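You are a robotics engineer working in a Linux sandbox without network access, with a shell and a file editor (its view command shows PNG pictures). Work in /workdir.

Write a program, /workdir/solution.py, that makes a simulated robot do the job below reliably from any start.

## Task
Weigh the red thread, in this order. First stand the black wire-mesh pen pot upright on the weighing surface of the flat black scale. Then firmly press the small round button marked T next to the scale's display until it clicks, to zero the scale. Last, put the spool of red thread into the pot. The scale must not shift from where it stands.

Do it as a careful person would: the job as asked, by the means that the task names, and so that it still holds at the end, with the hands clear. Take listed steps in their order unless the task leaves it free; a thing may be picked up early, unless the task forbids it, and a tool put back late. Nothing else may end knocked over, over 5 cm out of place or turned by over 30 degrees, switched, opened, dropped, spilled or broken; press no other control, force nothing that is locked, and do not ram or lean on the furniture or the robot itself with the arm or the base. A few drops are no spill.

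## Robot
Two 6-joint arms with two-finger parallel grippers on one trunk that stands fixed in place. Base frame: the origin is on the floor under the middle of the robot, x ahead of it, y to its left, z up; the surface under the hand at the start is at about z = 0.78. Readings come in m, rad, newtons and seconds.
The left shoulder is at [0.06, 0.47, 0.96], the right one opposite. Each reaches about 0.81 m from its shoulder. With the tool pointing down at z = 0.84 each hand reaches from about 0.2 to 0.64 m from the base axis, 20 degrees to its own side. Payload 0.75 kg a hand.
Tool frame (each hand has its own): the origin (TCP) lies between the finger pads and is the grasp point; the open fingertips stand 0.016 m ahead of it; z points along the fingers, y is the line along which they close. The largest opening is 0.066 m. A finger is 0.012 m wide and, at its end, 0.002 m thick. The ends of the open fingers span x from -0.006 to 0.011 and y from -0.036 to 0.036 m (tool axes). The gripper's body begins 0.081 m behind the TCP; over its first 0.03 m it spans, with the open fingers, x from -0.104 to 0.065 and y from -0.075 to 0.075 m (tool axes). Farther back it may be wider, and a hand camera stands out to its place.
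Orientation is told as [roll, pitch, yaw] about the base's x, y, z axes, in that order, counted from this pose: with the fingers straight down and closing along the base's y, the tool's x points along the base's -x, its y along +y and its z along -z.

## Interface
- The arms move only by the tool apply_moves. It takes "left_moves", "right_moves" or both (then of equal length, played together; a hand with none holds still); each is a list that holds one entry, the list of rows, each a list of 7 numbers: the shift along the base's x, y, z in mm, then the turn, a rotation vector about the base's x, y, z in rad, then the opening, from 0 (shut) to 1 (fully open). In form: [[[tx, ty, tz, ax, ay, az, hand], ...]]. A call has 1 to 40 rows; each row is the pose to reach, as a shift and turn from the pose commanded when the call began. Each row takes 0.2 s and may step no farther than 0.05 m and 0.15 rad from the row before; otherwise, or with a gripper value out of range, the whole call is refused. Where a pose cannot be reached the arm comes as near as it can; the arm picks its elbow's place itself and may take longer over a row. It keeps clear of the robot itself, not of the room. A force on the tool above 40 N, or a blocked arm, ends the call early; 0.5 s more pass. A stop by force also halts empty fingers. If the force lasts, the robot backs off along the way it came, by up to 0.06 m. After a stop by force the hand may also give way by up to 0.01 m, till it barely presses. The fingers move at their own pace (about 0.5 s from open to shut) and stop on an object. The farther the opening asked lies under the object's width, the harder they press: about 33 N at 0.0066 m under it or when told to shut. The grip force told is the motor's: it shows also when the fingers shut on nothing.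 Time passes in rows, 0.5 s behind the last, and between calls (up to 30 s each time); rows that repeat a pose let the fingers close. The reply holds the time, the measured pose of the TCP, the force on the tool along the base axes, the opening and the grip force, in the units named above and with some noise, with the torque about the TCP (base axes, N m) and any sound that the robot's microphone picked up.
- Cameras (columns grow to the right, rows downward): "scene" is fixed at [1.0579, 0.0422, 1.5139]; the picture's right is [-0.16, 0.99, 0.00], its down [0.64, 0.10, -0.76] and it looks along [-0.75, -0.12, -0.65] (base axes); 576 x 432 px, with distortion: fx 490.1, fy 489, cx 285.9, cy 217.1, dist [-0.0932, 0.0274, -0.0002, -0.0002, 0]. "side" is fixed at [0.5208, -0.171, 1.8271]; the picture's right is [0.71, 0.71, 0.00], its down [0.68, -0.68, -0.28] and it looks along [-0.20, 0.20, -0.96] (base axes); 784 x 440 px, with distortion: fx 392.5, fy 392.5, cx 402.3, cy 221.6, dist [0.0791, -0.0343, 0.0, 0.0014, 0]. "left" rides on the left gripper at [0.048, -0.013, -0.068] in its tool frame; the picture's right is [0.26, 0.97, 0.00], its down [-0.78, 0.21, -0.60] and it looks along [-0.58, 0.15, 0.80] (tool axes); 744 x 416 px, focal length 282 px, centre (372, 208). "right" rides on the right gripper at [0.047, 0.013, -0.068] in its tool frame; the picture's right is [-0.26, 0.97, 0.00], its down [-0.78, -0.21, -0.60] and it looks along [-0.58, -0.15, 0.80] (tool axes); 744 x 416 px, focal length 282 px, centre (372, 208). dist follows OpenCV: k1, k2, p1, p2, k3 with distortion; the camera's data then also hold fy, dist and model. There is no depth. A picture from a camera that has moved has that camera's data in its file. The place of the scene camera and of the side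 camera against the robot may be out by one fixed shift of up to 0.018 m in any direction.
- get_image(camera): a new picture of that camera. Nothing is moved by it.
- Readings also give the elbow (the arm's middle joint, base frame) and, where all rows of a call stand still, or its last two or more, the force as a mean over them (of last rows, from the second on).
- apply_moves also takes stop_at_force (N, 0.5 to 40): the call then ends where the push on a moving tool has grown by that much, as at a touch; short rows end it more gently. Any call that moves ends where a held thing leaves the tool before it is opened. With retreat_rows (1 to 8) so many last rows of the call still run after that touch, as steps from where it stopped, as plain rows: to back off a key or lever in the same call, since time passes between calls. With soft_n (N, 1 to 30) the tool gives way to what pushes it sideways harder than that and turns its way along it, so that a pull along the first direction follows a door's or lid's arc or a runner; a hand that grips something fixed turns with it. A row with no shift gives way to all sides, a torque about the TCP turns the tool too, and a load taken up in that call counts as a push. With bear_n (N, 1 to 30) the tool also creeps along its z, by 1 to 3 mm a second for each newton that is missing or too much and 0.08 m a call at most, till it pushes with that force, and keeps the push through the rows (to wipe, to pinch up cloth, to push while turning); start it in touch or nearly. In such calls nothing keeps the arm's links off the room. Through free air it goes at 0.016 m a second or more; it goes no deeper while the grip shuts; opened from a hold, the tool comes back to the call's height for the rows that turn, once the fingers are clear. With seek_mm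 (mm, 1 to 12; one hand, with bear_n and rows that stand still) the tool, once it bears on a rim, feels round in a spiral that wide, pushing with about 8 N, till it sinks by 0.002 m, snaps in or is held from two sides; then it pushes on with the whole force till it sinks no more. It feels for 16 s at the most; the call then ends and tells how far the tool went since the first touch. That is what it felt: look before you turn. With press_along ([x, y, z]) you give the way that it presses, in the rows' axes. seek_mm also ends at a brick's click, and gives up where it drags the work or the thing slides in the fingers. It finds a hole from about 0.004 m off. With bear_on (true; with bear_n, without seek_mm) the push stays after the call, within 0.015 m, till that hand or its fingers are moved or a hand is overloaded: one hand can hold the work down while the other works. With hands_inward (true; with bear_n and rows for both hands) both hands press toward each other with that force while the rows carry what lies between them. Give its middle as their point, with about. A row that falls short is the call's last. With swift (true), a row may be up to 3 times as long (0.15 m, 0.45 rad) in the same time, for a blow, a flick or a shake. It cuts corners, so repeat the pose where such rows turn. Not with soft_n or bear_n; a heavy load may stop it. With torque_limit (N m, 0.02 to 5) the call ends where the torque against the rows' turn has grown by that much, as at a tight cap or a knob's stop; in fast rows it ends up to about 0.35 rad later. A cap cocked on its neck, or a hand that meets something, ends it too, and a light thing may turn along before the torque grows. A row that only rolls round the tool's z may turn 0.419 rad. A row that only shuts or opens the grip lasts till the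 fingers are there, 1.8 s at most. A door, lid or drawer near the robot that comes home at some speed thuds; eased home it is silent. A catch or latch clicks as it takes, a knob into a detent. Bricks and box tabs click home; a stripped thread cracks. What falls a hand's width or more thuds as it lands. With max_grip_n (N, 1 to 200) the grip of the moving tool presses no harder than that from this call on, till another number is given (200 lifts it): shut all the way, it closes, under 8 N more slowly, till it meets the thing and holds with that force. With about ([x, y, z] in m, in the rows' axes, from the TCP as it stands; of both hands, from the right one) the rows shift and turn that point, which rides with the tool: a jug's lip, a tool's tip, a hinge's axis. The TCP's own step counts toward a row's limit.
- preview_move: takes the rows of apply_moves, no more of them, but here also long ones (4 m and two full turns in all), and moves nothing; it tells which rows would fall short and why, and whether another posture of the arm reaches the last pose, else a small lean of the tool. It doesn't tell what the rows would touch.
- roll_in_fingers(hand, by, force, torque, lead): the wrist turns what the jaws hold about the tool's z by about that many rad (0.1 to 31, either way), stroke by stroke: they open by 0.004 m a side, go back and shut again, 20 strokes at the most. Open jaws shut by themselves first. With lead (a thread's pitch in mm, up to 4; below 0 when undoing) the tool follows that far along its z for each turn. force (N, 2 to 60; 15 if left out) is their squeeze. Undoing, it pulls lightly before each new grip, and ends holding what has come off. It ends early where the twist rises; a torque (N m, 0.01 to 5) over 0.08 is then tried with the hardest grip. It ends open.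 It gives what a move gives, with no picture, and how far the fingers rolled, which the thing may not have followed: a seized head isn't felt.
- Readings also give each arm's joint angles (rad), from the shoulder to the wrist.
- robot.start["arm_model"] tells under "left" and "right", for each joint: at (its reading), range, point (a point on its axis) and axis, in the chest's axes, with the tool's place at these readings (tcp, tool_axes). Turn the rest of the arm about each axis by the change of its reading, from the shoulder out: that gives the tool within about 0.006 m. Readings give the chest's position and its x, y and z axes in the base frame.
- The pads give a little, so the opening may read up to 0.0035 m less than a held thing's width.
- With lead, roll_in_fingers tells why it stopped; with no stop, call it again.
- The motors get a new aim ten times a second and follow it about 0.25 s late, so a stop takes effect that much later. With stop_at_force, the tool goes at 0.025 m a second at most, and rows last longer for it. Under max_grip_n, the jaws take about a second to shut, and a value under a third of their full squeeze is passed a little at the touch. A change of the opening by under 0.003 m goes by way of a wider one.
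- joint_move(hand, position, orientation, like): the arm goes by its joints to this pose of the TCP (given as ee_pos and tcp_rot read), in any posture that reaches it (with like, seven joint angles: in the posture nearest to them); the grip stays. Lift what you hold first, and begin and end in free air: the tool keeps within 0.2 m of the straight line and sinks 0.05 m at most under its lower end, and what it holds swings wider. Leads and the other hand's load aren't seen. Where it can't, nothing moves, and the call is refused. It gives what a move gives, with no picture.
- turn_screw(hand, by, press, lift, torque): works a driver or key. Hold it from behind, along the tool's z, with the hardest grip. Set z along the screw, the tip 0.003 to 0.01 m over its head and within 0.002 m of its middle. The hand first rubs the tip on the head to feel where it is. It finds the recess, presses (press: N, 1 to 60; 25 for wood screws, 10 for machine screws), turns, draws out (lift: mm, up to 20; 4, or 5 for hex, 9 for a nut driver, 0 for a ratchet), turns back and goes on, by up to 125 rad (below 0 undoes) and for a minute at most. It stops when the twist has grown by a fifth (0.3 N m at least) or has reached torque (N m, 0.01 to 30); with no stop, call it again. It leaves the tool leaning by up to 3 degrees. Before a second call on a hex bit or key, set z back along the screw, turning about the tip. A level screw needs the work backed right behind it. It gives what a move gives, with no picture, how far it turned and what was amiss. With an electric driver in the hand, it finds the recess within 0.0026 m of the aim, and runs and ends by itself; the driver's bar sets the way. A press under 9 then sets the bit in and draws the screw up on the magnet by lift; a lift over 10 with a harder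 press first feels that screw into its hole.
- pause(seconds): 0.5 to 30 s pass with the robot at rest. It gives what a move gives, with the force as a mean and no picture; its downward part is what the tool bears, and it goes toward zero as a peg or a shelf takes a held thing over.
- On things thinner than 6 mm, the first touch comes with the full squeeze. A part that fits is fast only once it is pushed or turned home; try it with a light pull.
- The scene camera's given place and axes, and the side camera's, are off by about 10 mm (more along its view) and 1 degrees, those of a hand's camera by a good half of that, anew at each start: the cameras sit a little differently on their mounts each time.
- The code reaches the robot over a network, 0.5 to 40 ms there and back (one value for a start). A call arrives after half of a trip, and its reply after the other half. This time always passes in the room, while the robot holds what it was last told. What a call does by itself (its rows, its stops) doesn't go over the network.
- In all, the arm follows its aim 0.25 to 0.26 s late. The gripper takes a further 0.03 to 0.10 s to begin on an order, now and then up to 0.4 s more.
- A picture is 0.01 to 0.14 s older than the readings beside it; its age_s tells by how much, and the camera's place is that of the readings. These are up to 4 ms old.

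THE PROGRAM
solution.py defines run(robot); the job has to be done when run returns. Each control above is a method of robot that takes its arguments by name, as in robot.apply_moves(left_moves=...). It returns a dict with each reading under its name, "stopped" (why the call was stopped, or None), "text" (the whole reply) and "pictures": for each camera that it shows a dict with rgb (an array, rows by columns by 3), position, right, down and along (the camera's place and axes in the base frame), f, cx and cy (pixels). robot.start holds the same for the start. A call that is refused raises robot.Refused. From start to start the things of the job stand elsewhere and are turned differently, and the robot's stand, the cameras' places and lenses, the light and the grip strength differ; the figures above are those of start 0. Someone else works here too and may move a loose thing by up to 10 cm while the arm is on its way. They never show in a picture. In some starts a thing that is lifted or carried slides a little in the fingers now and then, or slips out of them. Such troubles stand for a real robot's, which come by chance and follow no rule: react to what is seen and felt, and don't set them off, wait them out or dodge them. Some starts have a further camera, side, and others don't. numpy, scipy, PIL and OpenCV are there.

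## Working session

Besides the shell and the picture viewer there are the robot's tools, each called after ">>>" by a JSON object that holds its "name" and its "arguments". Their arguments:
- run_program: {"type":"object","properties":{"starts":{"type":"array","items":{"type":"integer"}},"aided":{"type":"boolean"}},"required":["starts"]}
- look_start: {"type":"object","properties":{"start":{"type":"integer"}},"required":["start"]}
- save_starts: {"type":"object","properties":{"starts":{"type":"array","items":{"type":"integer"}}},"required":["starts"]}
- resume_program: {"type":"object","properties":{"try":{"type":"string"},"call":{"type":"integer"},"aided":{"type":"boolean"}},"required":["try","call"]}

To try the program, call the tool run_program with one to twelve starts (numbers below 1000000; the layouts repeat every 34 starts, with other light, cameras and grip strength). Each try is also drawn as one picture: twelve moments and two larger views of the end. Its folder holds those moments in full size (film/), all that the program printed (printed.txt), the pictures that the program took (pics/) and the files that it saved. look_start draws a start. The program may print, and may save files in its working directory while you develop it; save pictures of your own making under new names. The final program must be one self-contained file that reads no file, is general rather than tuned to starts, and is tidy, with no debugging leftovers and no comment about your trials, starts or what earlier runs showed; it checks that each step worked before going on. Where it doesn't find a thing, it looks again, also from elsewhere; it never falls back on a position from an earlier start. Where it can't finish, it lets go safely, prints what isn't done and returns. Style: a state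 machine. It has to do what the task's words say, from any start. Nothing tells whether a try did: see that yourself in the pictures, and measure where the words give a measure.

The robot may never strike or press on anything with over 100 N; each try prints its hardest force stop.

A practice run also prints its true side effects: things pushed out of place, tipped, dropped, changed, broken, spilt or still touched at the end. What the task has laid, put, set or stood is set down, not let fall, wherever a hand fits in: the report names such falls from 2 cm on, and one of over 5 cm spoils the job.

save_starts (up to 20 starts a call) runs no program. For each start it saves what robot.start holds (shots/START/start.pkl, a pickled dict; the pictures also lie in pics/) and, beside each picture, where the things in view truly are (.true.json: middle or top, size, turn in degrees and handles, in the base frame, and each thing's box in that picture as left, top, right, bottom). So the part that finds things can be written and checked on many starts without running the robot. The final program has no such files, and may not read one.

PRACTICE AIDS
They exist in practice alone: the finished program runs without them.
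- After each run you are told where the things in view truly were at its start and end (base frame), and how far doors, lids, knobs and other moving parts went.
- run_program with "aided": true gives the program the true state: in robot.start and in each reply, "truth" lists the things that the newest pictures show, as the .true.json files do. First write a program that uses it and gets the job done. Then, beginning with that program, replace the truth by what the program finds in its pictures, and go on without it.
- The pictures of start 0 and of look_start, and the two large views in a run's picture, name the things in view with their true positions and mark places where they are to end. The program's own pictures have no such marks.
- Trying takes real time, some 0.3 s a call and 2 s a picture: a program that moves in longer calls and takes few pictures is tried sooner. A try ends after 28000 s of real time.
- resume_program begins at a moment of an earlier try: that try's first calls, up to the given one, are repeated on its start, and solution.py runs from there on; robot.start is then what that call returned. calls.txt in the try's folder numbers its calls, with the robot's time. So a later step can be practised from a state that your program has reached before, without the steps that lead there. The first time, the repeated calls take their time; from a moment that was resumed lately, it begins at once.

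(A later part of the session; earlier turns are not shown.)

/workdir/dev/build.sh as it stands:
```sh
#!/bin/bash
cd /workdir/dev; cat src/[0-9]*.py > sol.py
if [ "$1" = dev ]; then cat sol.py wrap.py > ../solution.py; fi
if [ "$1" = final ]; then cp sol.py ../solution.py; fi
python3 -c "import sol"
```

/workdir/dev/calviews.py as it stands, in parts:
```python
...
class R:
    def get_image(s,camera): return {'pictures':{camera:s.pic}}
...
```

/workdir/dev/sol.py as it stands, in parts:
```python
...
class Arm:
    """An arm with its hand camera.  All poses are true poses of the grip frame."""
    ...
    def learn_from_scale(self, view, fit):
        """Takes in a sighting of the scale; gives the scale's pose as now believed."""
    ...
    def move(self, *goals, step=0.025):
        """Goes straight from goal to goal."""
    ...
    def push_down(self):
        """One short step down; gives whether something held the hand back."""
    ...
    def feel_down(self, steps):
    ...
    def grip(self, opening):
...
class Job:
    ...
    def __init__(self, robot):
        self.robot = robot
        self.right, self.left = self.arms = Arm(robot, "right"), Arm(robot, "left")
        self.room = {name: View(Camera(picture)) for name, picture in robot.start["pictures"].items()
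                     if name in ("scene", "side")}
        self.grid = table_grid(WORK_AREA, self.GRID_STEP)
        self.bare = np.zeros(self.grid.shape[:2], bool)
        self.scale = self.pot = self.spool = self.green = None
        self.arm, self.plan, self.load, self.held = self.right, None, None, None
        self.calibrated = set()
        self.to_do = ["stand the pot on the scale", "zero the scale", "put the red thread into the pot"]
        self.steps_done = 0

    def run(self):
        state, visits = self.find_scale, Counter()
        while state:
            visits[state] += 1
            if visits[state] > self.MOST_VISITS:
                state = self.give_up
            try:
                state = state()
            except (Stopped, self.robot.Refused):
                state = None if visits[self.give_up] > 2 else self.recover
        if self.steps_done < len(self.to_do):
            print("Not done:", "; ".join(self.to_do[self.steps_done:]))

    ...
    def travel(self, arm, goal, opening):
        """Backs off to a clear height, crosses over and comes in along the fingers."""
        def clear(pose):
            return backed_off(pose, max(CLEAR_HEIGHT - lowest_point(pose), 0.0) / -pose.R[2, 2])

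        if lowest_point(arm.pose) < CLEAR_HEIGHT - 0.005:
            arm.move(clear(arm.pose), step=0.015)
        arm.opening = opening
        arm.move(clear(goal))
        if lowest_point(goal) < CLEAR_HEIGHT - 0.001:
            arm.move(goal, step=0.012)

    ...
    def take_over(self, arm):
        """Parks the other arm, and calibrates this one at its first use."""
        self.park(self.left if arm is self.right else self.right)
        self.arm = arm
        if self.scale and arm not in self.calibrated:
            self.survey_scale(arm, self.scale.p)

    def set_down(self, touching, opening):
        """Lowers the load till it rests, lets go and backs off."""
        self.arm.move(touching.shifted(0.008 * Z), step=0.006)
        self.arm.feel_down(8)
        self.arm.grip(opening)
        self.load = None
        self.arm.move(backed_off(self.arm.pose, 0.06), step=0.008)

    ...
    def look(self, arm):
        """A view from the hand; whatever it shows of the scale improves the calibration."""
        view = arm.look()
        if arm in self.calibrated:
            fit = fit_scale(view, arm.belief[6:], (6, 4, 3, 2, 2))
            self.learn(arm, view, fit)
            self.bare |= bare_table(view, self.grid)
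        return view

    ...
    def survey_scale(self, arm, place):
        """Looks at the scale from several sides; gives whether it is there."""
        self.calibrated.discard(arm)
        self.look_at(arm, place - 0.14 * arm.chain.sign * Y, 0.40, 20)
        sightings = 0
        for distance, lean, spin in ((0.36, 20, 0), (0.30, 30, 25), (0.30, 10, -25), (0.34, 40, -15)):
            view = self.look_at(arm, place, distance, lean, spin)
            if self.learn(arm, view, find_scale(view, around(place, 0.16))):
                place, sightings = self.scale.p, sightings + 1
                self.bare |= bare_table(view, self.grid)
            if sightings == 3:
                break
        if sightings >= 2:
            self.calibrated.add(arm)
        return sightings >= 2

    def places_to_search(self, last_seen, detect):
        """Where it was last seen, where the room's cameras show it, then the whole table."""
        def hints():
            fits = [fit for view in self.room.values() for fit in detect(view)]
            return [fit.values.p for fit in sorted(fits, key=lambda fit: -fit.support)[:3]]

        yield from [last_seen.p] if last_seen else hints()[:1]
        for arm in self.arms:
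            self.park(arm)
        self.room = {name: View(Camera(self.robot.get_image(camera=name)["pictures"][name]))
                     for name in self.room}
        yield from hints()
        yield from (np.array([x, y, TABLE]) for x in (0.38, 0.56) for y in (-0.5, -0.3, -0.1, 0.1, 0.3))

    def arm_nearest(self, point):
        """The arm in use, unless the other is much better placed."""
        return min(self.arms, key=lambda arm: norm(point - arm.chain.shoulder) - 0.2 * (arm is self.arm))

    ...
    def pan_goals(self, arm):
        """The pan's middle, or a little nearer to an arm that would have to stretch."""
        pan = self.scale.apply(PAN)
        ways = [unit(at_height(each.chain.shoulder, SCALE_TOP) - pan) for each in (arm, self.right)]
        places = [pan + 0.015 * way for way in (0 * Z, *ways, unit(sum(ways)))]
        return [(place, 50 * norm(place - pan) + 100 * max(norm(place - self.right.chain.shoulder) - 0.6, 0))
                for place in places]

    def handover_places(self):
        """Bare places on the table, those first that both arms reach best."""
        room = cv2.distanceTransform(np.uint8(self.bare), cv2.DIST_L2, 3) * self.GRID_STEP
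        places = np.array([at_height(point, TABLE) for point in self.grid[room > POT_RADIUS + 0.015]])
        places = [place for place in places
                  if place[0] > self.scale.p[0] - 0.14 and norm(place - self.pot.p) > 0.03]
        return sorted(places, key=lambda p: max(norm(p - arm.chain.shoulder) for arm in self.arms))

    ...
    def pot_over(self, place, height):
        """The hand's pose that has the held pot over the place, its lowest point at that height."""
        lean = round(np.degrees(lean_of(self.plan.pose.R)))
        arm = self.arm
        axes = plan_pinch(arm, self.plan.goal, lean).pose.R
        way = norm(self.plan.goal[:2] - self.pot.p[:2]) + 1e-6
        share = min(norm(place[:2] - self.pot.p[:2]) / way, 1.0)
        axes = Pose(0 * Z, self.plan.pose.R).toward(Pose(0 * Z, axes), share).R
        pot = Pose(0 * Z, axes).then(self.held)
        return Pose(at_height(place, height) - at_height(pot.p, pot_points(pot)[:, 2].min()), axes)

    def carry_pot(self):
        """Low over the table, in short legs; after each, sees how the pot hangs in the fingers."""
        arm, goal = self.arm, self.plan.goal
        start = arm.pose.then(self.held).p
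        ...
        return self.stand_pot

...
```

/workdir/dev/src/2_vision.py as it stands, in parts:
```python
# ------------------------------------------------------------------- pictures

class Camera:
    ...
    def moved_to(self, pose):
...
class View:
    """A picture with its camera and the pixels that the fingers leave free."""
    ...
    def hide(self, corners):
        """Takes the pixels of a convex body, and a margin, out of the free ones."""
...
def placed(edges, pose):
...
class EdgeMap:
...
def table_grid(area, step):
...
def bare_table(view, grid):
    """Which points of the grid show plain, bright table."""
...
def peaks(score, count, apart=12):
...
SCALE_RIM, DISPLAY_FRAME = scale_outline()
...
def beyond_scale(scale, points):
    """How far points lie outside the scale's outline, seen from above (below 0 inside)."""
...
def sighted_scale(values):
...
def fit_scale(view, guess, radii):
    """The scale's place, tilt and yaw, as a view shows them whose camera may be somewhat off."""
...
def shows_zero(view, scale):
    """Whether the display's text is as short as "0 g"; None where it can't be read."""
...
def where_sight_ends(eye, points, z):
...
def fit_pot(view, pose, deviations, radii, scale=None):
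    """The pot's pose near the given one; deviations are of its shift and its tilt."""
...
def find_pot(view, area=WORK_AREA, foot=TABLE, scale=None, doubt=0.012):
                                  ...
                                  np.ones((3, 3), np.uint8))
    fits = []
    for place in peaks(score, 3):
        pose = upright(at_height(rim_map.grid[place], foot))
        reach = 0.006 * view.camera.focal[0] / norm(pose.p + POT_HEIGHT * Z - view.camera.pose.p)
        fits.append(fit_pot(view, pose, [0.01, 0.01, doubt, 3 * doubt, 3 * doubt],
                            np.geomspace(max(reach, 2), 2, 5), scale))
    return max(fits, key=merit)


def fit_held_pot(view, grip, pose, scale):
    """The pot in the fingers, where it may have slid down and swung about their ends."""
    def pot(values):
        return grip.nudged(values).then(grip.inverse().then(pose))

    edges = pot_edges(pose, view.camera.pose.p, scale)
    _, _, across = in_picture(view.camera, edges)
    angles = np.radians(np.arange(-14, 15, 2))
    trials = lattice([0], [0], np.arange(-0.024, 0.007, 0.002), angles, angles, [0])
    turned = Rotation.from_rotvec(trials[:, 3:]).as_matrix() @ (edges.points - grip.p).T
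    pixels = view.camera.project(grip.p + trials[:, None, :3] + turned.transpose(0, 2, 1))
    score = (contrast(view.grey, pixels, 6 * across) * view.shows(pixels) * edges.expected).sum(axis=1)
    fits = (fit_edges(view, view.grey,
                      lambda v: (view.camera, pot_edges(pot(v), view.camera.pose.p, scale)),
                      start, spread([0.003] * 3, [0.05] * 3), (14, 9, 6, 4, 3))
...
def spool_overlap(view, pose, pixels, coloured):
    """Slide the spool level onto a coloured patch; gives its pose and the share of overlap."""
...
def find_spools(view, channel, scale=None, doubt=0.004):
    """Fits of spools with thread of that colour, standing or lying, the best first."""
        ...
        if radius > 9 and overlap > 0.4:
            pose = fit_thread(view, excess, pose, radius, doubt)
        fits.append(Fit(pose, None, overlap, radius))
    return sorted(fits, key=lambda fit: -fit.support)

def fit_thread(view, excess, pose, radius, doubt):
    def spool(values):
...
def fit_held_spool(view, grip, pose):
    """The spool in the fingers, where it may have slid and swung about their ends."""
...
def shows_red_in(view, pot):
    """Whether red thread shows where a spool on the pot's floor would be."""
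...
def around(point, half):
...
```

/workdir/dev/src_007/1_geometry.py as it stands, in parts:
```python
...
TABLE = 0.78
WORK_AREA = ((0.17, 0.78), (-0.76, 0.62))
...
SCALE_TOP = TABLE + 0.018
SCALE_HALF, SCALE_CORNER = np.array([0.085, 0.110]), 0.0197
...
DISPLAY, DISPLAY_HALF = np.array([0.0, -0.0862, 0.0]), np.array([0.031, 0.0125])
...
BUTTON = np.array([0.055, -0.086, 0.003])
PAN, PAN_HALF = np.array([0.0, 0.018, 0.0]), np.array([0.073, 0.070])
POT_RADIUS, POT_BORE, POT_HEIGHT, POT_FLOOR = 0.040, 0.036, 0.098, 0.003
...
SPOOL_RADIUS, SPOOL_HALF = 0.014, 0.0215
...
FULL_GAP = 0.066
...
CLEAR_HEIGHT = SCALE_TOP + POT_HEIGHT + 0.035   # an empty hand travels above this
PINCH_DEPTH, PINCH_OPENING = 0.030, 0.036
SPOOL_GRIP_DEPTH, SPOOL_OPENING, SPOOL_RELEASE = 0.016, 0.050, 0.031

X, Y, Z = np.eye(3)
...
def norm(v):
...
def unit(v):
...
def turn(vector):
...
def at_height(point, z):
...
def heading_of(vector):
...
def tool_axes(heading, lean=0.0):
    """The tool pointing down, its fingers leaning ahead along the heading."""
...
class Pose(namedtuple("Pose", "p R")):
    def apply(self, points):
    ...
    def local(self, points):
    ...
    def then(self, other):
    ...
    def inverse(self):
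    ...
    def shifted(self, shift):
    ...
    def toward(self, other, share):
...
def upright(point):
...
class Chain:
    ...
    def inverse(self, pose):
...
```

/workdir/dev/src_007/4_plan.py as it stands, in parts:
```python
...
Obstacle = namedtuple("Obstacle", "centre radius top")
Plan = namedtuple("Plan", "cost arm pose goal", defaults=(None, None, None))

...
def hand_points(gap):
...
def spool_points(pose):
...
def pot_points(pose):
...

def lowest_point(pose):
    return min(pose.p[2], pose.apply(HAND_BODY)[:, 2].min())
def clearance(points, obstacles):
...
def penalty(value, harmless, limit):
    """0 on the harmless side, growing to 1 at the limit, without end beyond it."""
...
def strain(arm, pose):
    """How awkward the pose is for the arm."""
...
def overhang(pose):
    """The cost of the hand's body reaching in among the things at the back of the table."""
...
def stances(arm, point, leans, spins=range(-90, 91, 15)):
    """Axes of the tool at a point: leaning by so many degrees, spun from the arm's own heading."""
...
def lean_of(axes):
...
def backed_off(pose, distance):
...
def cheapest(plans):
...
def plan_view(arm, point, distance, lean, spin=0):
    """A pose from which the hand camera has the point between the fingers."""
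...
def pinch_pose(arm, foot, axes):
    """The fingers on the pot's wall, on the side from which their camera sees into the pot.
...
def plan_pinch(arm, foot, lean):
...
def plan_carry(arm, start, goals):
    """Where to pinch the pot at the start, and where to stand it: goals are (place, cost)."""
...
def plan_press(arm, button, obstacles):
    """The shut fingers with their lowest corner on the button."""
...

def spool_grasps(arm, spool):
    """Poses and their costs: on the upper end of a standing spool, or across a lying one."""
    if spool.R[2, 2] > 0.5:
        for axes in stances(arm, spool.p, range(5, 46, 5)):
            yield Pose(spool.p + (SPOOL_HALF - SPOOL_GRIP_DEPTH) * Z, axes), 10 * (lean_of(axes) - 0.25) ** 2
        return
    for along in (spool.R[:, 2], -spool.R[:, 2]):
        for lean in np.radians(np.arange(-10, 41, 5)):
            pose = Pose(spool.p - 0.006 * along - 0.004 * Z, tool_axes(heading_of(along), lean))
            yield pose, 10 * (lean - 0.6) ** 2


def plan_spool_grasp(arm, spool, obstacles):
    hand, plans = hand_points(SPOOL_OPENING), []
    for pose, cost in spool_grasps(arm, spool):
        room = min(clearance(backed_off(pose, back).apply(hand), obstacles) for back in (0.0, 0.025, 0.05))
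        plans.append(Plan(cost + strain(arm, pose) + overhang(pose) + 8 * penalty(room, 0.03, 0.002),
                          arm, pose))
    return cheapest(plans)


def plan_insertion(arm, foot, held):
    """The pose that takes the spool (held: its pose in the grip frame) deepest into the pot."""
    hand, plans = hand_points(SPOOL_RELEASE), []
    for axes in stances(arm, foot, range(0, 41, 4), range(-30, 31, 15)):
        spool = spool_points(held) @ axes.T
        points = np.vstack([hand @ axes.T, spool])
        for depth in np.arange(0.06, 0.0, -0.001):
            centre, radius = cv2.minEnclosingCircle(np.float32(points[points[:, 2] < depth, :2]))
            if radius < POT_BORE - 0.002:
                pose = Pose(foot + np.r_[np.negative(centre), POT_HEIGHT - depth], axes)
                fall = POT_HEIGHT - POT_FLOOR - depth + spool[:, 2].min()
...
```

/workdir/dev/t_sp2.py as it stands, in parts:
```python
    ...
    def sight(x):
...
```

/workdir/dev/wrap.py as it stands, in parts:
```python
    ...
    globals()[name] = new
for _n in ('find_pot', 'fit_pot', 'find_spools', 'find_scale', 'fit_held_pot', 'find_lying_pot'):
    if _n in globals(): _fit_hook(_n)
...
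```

```bash
cd /workdir/dev; python3 - <<'E'
p='src/2_vision.py'; s=open(p).read()
old=s[s.index('    fits = []\n    for place in peaks(score, 3):'):s.index('def fit_held_pot')]
s=s.replace(old,'''    fits = []
    for place in peaks(score, 3):
        standing = upright(at_height(rim_map.grid[place], foot))
        rim = standing.apply(POT_HEIGHT * Z)
        reach = 0.006 * view.camera.focal[0] / norm(rim - view.camera.pose.p)
        leaning = leaning_pots(rim, view.camera.pose.p, scale) if scale and foot == TABLE else ()
        for pose, tilt in [(standing, 3 * doubt), *((pose, 0.08) for pose in leaning)]:
            fits.append(fit_pot(view, pose, [0.01, 0.01, doubt, tilt, tilt],
                                np.geomspace(max(reach, 2), 2, 5), scale))
    return max(fits, key=merit)


def leaning_pots(rim, eye, scale):
    """Poses of a pot that has one side up on the scale's edge and its rim on that line of sight."""
    if 0.025 < beyond_scale(scale, rim) < 0.085:
        outward = unit(beyond_scale(scale, rim + 0.001 * np.eye(3)) - beyond_scale(scale, rim))
        for tilt in np.radians([14, 20, 26, 32]):
            R = turn(tilt * np.cross(Z, outward))
            height = TABLE + POT_RADIUS * np.sin(tilt) + POT_HEIGHT * np.cos(tilt)
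            yield Pose(where_sight_ends(eye, rim[None], height)[0] - POT_HEIGHT * R[:, 2], R)


''')
open(p,'w').write(s)

p='src/1_geometry.py'; s=open(p).read()
s=s.replace('''PINCH_DEPTH, PINCH_OPENING = 0.030, 0.036
SPOOL_GRIP_DEPTH, SPOOL_OPENING, SPOOL_RELEASE = 0.016, 0.050, 0.031
''','''SPOOL_CARRY_HEIGHT = CLEAR_HEIGHT + 0.02
PINCH_DEPTH, PINCH_OPENING = 0.030, 0.036
SPOOL_GRIP_DEPTH = 0.016
SPOOL_ROOM, SPOOL_RELEASE = 0.022, 0.006   # the fingers open so much wider to take it and to let go
''')
open(p,'w').write(s)

p='src/4_plan.py'; s=open(p).read()
s=s.replace('''Plan = namedtuple("Plan", "cost arm pose goal", defaults=(None, None, None))''','''Plan = namedtuple("Plan", "cost arm pose goal width", defaults=(None,) * 4)''')
old=s[s.index('def spool_grasps'):s.index('    for axes in stances(arm, foot, range(0, 41, 4)')]
s=s.replace(old,'''def spool_grasps(arm, spool):
    """Pose, width and cost: at the top of a standing spool; across a lying one, or on its ends."""
    if spool.R[2, 2] > 0.5:
        for axes in stances(arm, spool.p, range(5, 46, 5)):
            pose = Pose(spool.p + (SPOOL_HALF - SPOOL_GRIP_DEPTH) * Z, axes)
            yield pose, 2 * SPOOL_RADIUS, 10 * (lean_of(axes) - 0.25) ** 2
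        return
    for along in (spool.R[:, 2], -spool.R[:, 2]):
        for lean in np.radians(np.arange(-20, 41, 5)):
            across = Pose(spool.p - 0.006 * along - 0.004 * Z, tool_axes(heading_of(along), lean))
            yield across, 2 * SPOOL_RADIUS, 10 * (lean - 0.4) ** 2
            endwise = Pose(spool.p - 0.005 * Z, tool_axes(heading_of(np.cross(along, Z)), lean))
            yield endwise, 2 * SPOOL_HALF, 15 + 10 * (lean - 0.2) ** 2


def plan_spool_grasp(arm, spool, obstacles):
    hands = {width: hand_points(width + SPOOL_ROOM) for width in (2 * SPOOL_RADIUS, 2 * SPOOL_HALF)}
    plans = []
    for pose, width, cost in spool_grasps(arm, spool):
        cost += strain(arm, pose) + overhang(pose)
        if cost < np.inf and lowest_point(pose) > pose.p[2] - 0.001:
            points = np.vstack([backed_off(pose, back).apply(hands[width]) for back in (0, 0.025, 0.05)])
            cost += 8 * penalty(clearance(points, obstacles), 0.03, 0.002)
            plans.append(Plan(cost, arm, pose, width=width))
    return cheapest(plans)


def plan_insertion(arm, foot, held, gap):
    """The pose that takes the spool (held: its pose in the grip frame) deepest into the pot."""
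    hand, plans = hand_points(gap + SPOOL_RELEASE), []
''')
s=s.replace('''def lowest_point(pose):''','''def scale_obstacles(scale):
    """The scale's border as a row of discs."""
    centres = scale.apply((SCALE_RIM.points - SCALE_CORNER * SCALE_RIM.normals)[::3])
    return [Obstacle(centre, SCALE_CORNER, SCALE_TOP) for centre in centres]


def lowest_point(pose):''')
open(p,'w').write(s)
E
cat > src/5_job.py <<'E'


# --------------------------------------------------------------------- the job

STAND, ZERO, FILL = "stand the pot on the scale", "zero the scale", "put the red thread into the pot"


class Job:
    """Each state is a method that does one step, checks it and gives the next state."""

    MOST_VISITS = 10
    GRID_STEP = 0.004

    def __init__(self, robot):
        self.robot = robot
        self.right, self.left = self.arms = Arm(robot, "right"), Arm(robot, "left")
        self.room = {name: View(Camera(picture)) for name, picture in robot.start["pictures"].items()
                     if name in ("scene", "side")}
        self.grid = table_grid(WORK_AREA, self.GRID_STEP)
        self.bare = np.zeros(self.grid.shape[:2], bool)
        self.scale = self.pot = self.spool = self.green = None
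        self.arm, self.plan = self.right, None
        self.load = self.held = self.picked = None   # what the hand holds, how, and where it took it
        self.calibrated = set()
        self.done = dict.fromkeys((STAND, ZERO, FILL), False)

    def run(self):
        state, visits = self.find_scale, Counter()
        while state and visits[state] < 2 * self.MOST_VISITS:
            visits[state] += 1
            if visits[state] > self.MOST_VISITS or visits[self.give_up]:
                state = self.give_up
            try:
                state = state()
            except (Stopped, self.robot.Refused):
                state = self.recover
        missing = [step for step, done in self.done.items() if not done]
        if missing:
            print("Not done:", "; ".join(missing))

    # Moving about

    def travel(self, arm, goal, opening):
        """Backs off to a clear height, crosses over and comes in along the fingers."""
        def clear(pose):
            return backed_off(pose, max(CLEAR_HEIGHT - lowest_point(pose), 0.0) / -pose.R[2, 2])

        if lowest_point(arm.pose) < CLEAR_HEIGHT - 0.005:
            arm.move(clear(arm.pose), step=0.015)
        arm.opening = opening
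        arm.move(clear(goal))
        if lowest_point(goal) < CLEAR_HEIGHT - 0.001:
            arm.move(goal, step=0.012)

    def park(self, arm):
        rest = Pose(np.array([0.26, -0.54 * arm.chain.sign, 1.06]), tool_axes(0.0))
        if norm(arm.pose.p - rest.p) > 0.03:
            self.travel(arm, rest, FULL_GAP)

    def take_over(self, arm):
        """Parks the other arm, and calibrates this one at its first use."""
        self.park(self.left if arm is self.right else self.right)
        self.arm = arm
        if self.scale and arm not in self.calibrated:
            self.survey_scale(arm, self.scale.p)

    def holds_load(self):
        return self.arm.gap > (0.001 if self.load == "pot" else 0.015)

    def set_down(self, touching):
        """Lowers the load till it rests, lets go and backs off."""
        arm = self.arm
        arm.move(touching.shifted(0.018 * Z), step=0.008)
        arm.move(touching.shifted(0.008 * Z), step=0.006)
        arm.feel_down(8)
        self.let_go(PINCH_OPENING if self.load == "pot" else arm.gap + 0.012)
        arm.move(backed_off(arm.pose, 0.06), step=0.008)

    def let_go(self, opening):
        """Opens the fingers, and notes where the load was last."""
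        last = upright(self.arm.pose.then(self.held).p)
        self.pot, self.spool = (last, self.spool) if self.load == "pot" else (self.pot, last)
        self.load = None
        self.arm.grip(opening)

    # Looking

    def look(self, arm):
        """A view from the hand; whatever it shows of the scale improves the calibration."""
        view = arm.look()
        if self.load == "spool":
            fit = fit_held_spool(view, arm.pose, arm.pose.then(self.held))
            if fit.support > 0.6:
                self.held = arm.pose.inverse().then(fit.values)
            view.hide(spool_points(arm.pose.then(self.held)))
        if arm in self.calibrated:
            self.learn(arm, view, fit_scale(view, arm.belief[6:], (6, 4, 3, 2, 2)))
            self.bare |= bare_table(view, self.grid)
        return view

    def learn(self, arm, view, fit):
        scale = fit.support > 0.8 and fit.seen > 0.3 and arm.learn_from_scale(view, fit)
        if scale:
            self.scale = scale
            view.camera = view.camera.moved_to(arm.pose.then(arm.mount))
        return bool(scale)

    def look_at(self, arm, point, distance, lean, spin=0):
        plan = plan_view(arm, point, distance, lean, spin)
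        if plan.cost < np.inf:
            self.travel(arm, plan.pose, FULL_GAP)
        return self.look(arm)

    def survey_scale(self, arm, place):
        """Looks at the scale from several sides; gives whether it is there."""
        self.calibrated.discard(arm)
        self.look_at(arm, place - 0.14 * arm.chain.sign * Y, 0.40, 20)
        sightings = 0
        for distance, lean, spin in ((0.36, 20, 0), (0.30, 30, 25), (0.30, 10, -25), (0.34, 40, -15)):
            view = self.look_at(arm, place, distance, lean, spin)
            if self.learn(arm, view, find_scale(view, around(place, 0.16))):
                place, sightings = self.scale.p, sightings + 1
                self.bare |= bare_table(view, self.grid)
                self.spool_in(view)
            if sightings == 3:
                break
        if sightings >= 2:
            self.calibrated.add(arm)
        return sightings >= 2

    def places_to_search(self, last_seen, detect):
        """Where it was last seen, where the room's cameras show it, then the whole table."""
        def hints():
            fits = [fit for view in self.room.values() for fit in detect(view)]
            return [fit.values.p for fit in sorted(fits, key=lambda fit: -fit.support)[:3]]

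        yield from [last_seen.p] if last_seen else hints()[:1]
        for arm in self.arms:
            self.park(arm)
        self.room = {name: View(Camera(self.robot.get_image(camera=name)["pictures"][name]))
                     for name in self.room}
        yield from hints()
        yield from (np.array([x, y, TABLE]) for y in (-0.5, -0.3, -0.1, 0.1, 0.3) for x in (0.38, 0.58))

    def arm_nearest(self, point):
        """The arm in use, unless the other is much better placed."""
        return min(self.arms, key=lambda arm: norm(point - arm.chain.shoulder) - 0.2 * (arm is self.arm))

    def pot_in(self, view, area):
        """Whether the view shows the pot, on the table or on the scale; notes where."""
        fit = max((find_pot(view, area, foot, self.scale, 0.004) for foot in (TABLE, SCALE_TOP)), key=merit)
        found = fit.support > 0.65 and fit.seen > 0.22
        if found:
            self.note_pot(fit.values)
        return found

    def note_pot(self, pose):
        """The pot is kept as if it stood upright under its rim."""
        self.pot = upright(pose.apply(POT_HEIGHT * Z) - POT_HEIGHT * Z)
        off_middle = abs(self.scale.local(self.pot.p) - PAN)[:2]
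        self.done[STAND] = bool(np.all(off_middle < PAN_HALF - POT_RADIUS - 0.002))

    def spool_in(self, view):
        """Whether the view shows the red spool; notes where, and the green one too."""
        red, green = ([fit.values for fit in find_spools(view, channel, self.scale) if fit.support > 0.5]
                      for channel in (0, 1))
        self.spool, self.green = (red or [self.spool])[0], (green or [self.green])[0]
        return bool(red)

    def obstacles(self, *spools):
        around_spools = [Obstacle(spool.p, SPOOL_RADIUS if spool.R[2, 2] > 0.5 else 1.2 * SPOOL_HALF,
                                  spool_points(spool)[:, 2].max()) for spool in spools if spool]
        return [Obstacle(self.pot.p, POT_RADIUS, self.pot.p[2] + POT_HEIGHT), *around_spools]

    # Routes

    def pan_goals(self, arm):
        """The pan's middle, or a little nearer to an arm that would have to stretch."""
        pan = self.scale.apply(PAN)
        ways = [unit(at_height(each.chain.shoulder, SCALE_TOP) - pan) for each in (arm, self.right)]
        places = [pan + 0.015 * way for way in (0 * Z, *ways, unit(sum(ways)))]
        stretches = [max(norm(place - self.right.chain.shoulder) - 0.6, 0) for place in places]
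        return [(place, 50 * norm(place - pan) + 100 * far) for place, far in zip(places, stretches)]

    def handover_places(self):
        """Bare places on the table, those first that both arms reach best."""
        room = cv2.distanceTransform(np.uint8(self.bare), cv2.DIST_L2, 3) * self.GRID_STEP
        places = [at_height(point, TABLE) for point in self.grid[room > POT_RADIUS + 0.015]]
        places = [place for place in places
                  if place[0] > self.scale.p[0] - 0.14 and norm(place - self.pot.p) > 0.03]
        return sorted(places, key=lambda p: max(norm(p - arm.chain.shoulder) for arm in self.arms))

    def plan_route(self):
        """The pot's next carry: straight to the pan, or to a place where the other arm takes over."""
        plans = [plan_carry(arm, self.pot.p, self.pan_goals(arm)) for arm in self.arms]
        for place in self.handover_places()[:1]:
            for first, second in (self.arms, self.arms[::-1]):
                leg = plan_carry(first, self.pot.p, [(place, 0.0)])
                rest = plan_carry(second, place, self.pan_goals(second))
                plans.append(leg._replace(cost=leg.cost + rest.cost + 8))
        return cheapest(plans)

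    def pot_over(self, place, height):
        """The hand's pose that has the held pot over the place, its lowest point at that height."""
        first, goal = self.plan.pose, self.plan.goal
        last = plan_pinch(self.arm, goal, round(np.degrees(lean_of(first.R)))).pose
        share = norm(place[:2] - self.pot.p[:2]) / (norm(goal[:2] - self.pot.p[:2]) + 1e-6)
        hand = Pose(0 * Z, first.toward(last, min(share, 1.0)).R)
        pot = hand.then(self.held)
        return hand.shifted(at_height(place, height) - at_height(pot.p, pot_points(pot)[:, 2].min()))

    def plan_fetch(self, arms):
        """How to take the spool, with an arm that can also put it into the pot."""
        obstacles = self.obstacles(self.green) + scale_obstacles(self.scale)
        plans = []
        for arm in arms:
            plan = plan_spool_grasp(arm, self.spool, obstacles)
            if plan.cost < np.inf:
                held = plan.pose.inverse().then(self.spool)
                rest = plan_insertion(arm, self.pot.p, held, plan.width - 0.003)
                plans.append(plan._replace(cost=plan.cost + rest.cost + 10 * (arm is not self.arm)))
        return cheapest(plans)

    # States

    def find_scale(self):
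        def detect(view):
            fit = find_scale(view)
            return [fit._replace(values=sighted_scale(fit.values))]

        self.take_over(self.right)
        for place in self.places_to_search(None, detect):
            if self.survey_scale(self.right, at_height(place, SCALE_TOP)):
                return self.find_pot
        return self.give_up

    def find_pot(self):
        for place in self.places_to_search(self.pot, lambda view: [find_pot(view, scale=self.scale)]):
            self.take_over(self.arm_nearest(place))
            for distance, lean, spin in ((0.28, 25, 0), (0.34, 10, 25), (0.26, 40, -25)):
                view = self.look_at(self.arm, at_height(place, TABLE + 0.06), distance, lean, spin)
                if self.pot_in(view, around(place, 0.18)):
                    if not self.done[STAND]:
                        return self.approach_pot
                    if not self.done[ZERO]:
                        return self.zero_scale
                    return self.check_result if shows_red_in(view, self.pot) else self.find_spool
        self.done[STAND] = False
        return self.give_up

    def approach_pot(self):
        self.plan, before = self.plan_route(), self.pot
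        if self.plan.cost == np.inf:
            return self.give_up
        self.take_over(self.plan.arm)
        self.travel(self.arm, backed_off(self.plan.pose, 0.075), PINCH_OPENING)
        if not self.pot_in(self.look(self.arm), around(before.p, 0.15)):
            return self.find_pot
        return self.approach_pot if norm(self.pot.p - before.p) > 0.02 else self.grasp_pot

    def grasp_pot(self):
        arm = self.arm
        for distance in (0.045, 0.0):
            arm.reach(backed_off(pinch_pose(arm, self.pot.p, self.plan.pose.R), distance))
            fit = fit_pot(self.look(arm), self.pot, [0.003] * 3 + [0.03] * 2, (10, 6, 4, 3, 3), self.scale)
            if fit.support < 0.4:
                return self.find_pot
            self.note_pot(fit.values)
        arm.grip(0.0)
        self.load, self.picked, self.held = "pot", arm.pose, arm.pose.inverse().then(self.pot)
        return self.carry_pot if self.holds_load() else self.recover

    def carry_pot(self):
        """Low over the table, in short legs; after each, sees how the pot hangs in the fingers."""
        arm, goal = self.arm, self.plan.goal
        start = arm.pose.then(self.held).p
        way = np.linspace(start, goal, 20)
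        tops = [top for centre, radius, top in self.obstacles(self.spool, self.green)[1:]
                if norm(way[:, :2] - centre[:2]).min() < POT_RADIUS + radius + 0.02]
        tops += [SCALE_TOP if beyond_scale(self.scale, way).min() < POT_RADIUS + 0.005 else TABLE]
        for place in np.linspace(start, goal, int(np.ceil(norm(goal[:2] - start[:2]) / 0.09)) + 1):
            arm.move(self.pot_over(place, max(tops) + 0.022), step=0.015)
            if not self.holds_load():
                return self.recover
            fit = fit_held_pot(self.look(arm), arm.pose, arm.pose.then(self.held), self.scale)
            if fit.support > 0.55 and fit.seen > 0.15:
                self.held = arm.pose.inverse().then(fit.values)
        return self.stand_pot

    def stand_pot(self):
        goal = self.plan.goal
        self.set_down(self.pot_over(goal, goal[2]))
        self.take_over(self.right if goal[2] == SCALE_TOP or self.arm is self.left else self.left)
        return self.find_pot

    def zero_scale(self):
        obstacles = self.obstacles(self.spool, self.green)
        plans = [plan_press(arm, self.scale.apply(BUTTON), obstacles) for arm in self.arms]
        plan = cheapest(plan._replace(cost=plan.cost + 10 * (plan.arm is not self.arm)) for plan in plans)
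        if plan.cost == np.inf:
            return self.give_up
        arm, on_scale = plan.arm, self.scale.inverse().then(plan.pose)
        self.take_over(arm)
        self.travel(arm, backed_off(self.scale.then(on_scale), 0.05), FULL_GAP)
        self.look(arm)
        arm.grip(0.0)
        arm.reach(self.scale.then(on_scale).shifted(0.018 * Z))
        self.look(arm)
        arm.reach(self.scale.then(on_scale).shifted(0.008 * Z), step=0.005)
        arm.clicked = False
        arm.feel_down(6)
        for _ in range(3):
            arm.push_down()
            if arm.clicked:
                break
        arm.move(self.scale.then(on_scale).shifted(0.025 * Z), step=0.008)
        zero = shows_zero(self.look(arm), self.scale)
        if zero is None:
            zero = shows_zero(self.look_at(arm, self.scale.apply(DISPLAY), 0.22, 10), self.scale)
        self.done[ZERO] = arm.clicked and zero is not False
        return self.find_spool if self.done[ZERO] else self.find_pot

    def find_spool(self):
        for place in self.places_to_search(self.spool, lambda view: find_spools(view, 0, self.scale)):
            self.take_over(self.arm_nearest(place))
            for distance, lean, spin in ((0.28, 25, 0), (0.34, 10, -25)):
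                if self.spool_in(self.look_at(self.arm, at_height(place, TABLE), distance, lean, spin)):
                    return self.approach_spool
        return self.give_up

    def approach_spool(self):
        self.plan, before = self.plan_fetch(self.arms), self.spool
        if self.plan.cost == np.inf:
            return self.give_up
        self.take_over(self.plan.arm)
        self.travel(self.arm, backed_off(self.plan.pose, 0.06), self.plan.width + SPOOL_ROOM)
        if not self.spool_in(self.look(self.arm)):
            return self.find_spool
        plan = self.plan_fetch([self.arm])
        if plan.width != self.plan.width or norm(self.spool.p - before.p) > 0.012:
            return self.approach_spool
        self.plan = plan
        return self.grasp_spool

    def grasp_spool(self):
        arm, grasp = self.arm, self.plan.pose
        for distance in (0.028, 0.0):
            arm.reach(backed_off(grasp, distance), within=0.0025, step=0.006)
            before = self.spool
            if not self.spool_in(self.look(arm)) or norm(self.spool.p - before.p) > 0.007:
                return self.find_spool
            grasp = grasp.shifted(self.spool.p - before.p)
        arm.grip(0.0)
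        held = arm.pose.inverse().then(self.spool)
        self.load, self.picked, self.held = "spool", arm.pose, Pose(held.p * [1, 0, 1], held.R)
        return self.carry_spool if self.holds_load() else self.recover

    def carry_spool(self):
        """Up and toward the pot; looks past the spool whether the pot still stands on the scale."""
        arm = self.arm
        arm.move(Pose(at_height(arm.pose.p, SPOOL_CARRY_HEIGHT), arm.pose.R), step=0.015)
        aside = arm.chain.sign * np.cross(unit(at_height(self.pot.p - arm.chain.shoulder, 0)), Z)
        for offset, lean in ((0.08, 25), (0.09, 40), (-0.08, 25)):
            plan = plan_view(arm, self.pot.p + 0.06 * Z + offset * aside, 0.24, lean)
            if plan.cost < np.inf:
                arm.move(plan.pose.shifted(max(SPOOL_CARRY_HEIGHT - plan.pose.p[2], 0) * Z), step=0.015)
            if not self.holds_load():
                return self.recover
            if self.pot_in(self.look(arm), around(self.pot.p, 0.12)):
                return self.put_spool_in if self.done[STAND] else self.put_back
        return self.put_back

    def put_spool_in(self):
        arm = self.arm
        plan = plan_insertion(arm, at_height(self.pot.p, SCALE_TOP), self.held, arm.gap)
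        if plan.cost == np.inf:
            return self.put_back
        over = Pose(at_height(plan.pose.p, SPOOL_CARRY_HEIGHT), plan.pose.R)
        arm.move(over, step=0.015)
        arm.reach(plan.pose.shifted(0.02 * Z))
        arm.reach(plan.pose, step=0.005)
        self.let_go(arm.gap + SPOOL_RELEASE if self.holds_load() else arm.opening)
        arm.move(over, step=0.008)
        return self.check_result

    def check_result(self):
        """From two sides, the pot must show on the pan with the red thread in it."""
        sightings = 0
        for distance, lean, spin in ((0.24, 15, 0), (0.24, 30, -35), (0.26, 15, 35), (0.24, 40, 0)):
            view = self.look_at(self.arm, self.pot.p + 0.04 * Z, distance, lean, spin)
            if self.pot_in(view, around(self.pot.p, 0.06)) and self.done[STAND]:
                sightings += shows_red_in(view, self.pot)
            if sightings == 2:
                self.done[FILL] = True
                return self.finish
        return self.find_spool if self.done[STAND] else self.find_pot

    def put_back(self):
        """Sets the load down where it was taken from."""
        arm = self.arm
        height = max(arm.pose.p[2], self.picked.p[2] + 0.05 if self.load == "pot" else SPOOL_CARRY_HEIGHT)
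        arm.move(*(Pose(at_height(pose.p, height), pose.R) for pose in (arm.pose, self.picked)), step=0.015)
        self.set_down(self.picked.shifted(0.01 * Z))
        return self.find_pot

    def recover(self):
        """After a stop or a miss: goes on if the load is in the fingers, else looks for it."""
        self.arm.grip(self.arm.opening)
        if self.load and self.holds_load():
            return self.carry_pot if self.load == "pot" else self.carry_spool
        if self.load:
            self.let_go(PINCH_OPENING if self.load == "pot" else SPOOL_ROOM)
        return self.find_pot if self.calibrated else self.find_scale

    def give_up(self):
        if self.load and self.holds_load():
            self.put_back()
        return self.finish()

    def finish(self):
        for arm in self.arms:
            self.park(arm)
        return None


def run(robot):
    Job(robot).run()
E
python3 - <<'E'
p='/workdir/dev/wrap.py'; s=open(p).read()
s=s.replace("'fit_held_pot', 'find_lying_pot')","'fit_held_pot', 'fit_held_spool', 'find_lying_pot')")
open(p,'w').write(s)
E
./build.sh dev
```

```text
(no output)
```

```bash
cd /workdir/dev; grep -h "find_spools 0" ../runs/00[4-7]*/trace.txt | awk '{print $NF}' | sort | head -8 | tr '\n' ' '; python3 show.py 007_start0 30 32 007_start30 28 29
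```

```text
0.49/6.98 0.59/29.39 0.63/27.07 0.72/3.46 0.72/7.10 0.75/27.71 0.75/29.04 0.75/30.04 
```

View /workdir/view/a.png

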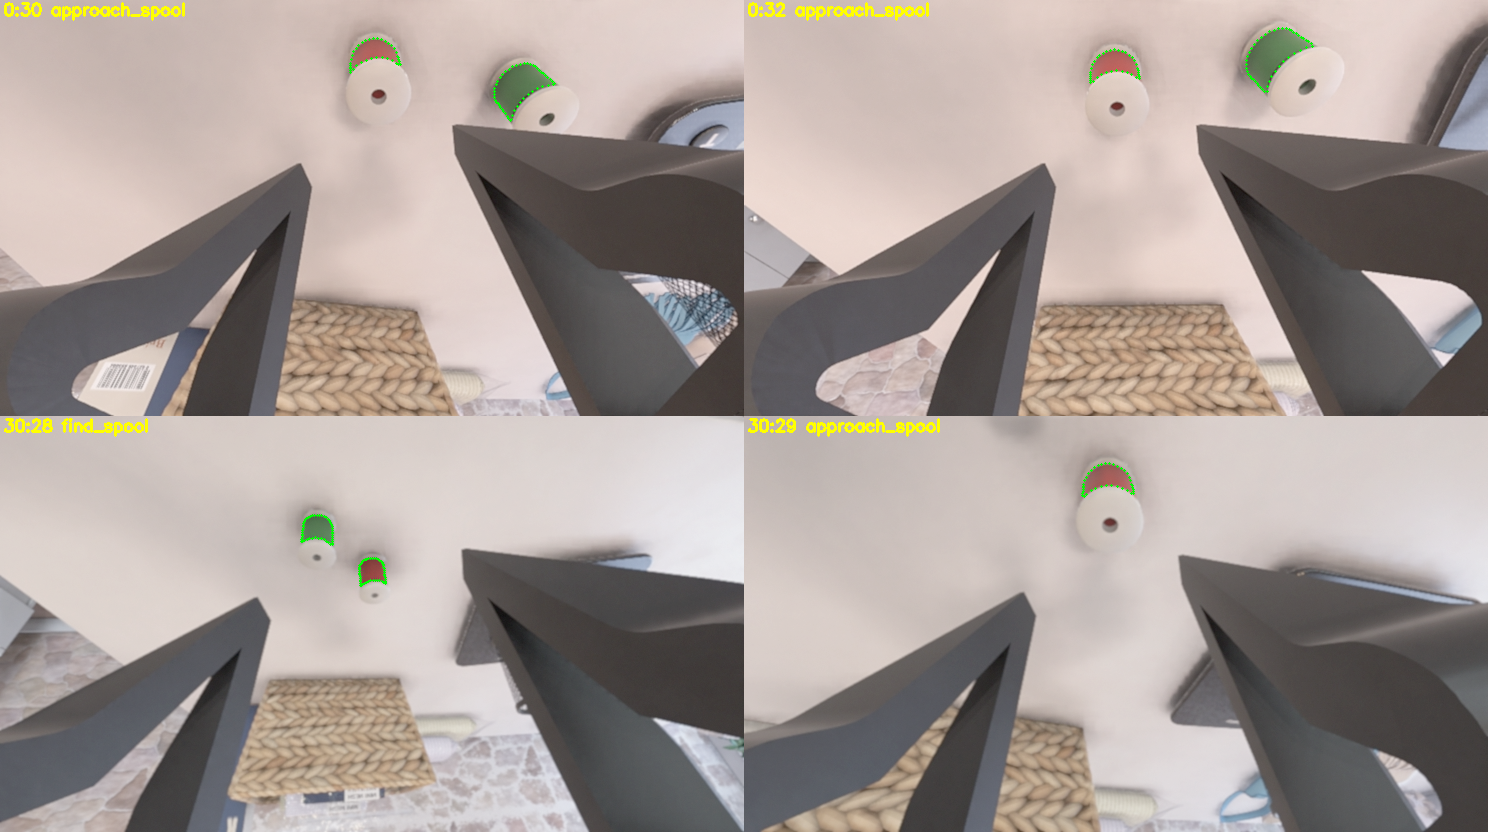

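```bash
cd /workdir/dev; python3 - <<'E'
p='src/2_vision.py'; s=open(p).read()
s=s.replace('''            pose = fit_thread(view, excess, pose, radius, doubt)
''','''            pose = fit_thread(view, excess, pose, radius, doubt)
            overlap = max(overlap, spool_overlap(view, pose, pixels, coloured)[1])
''')
open(p,'w').write(s)
p='src/5_job.py'; s=open(p).read()
s=s.replace("if fit.support > 0.5]","if fit.support > 0.55]")
open(p,'w').write(s)
E
./build.sh dev
```

```text
(no output)
```

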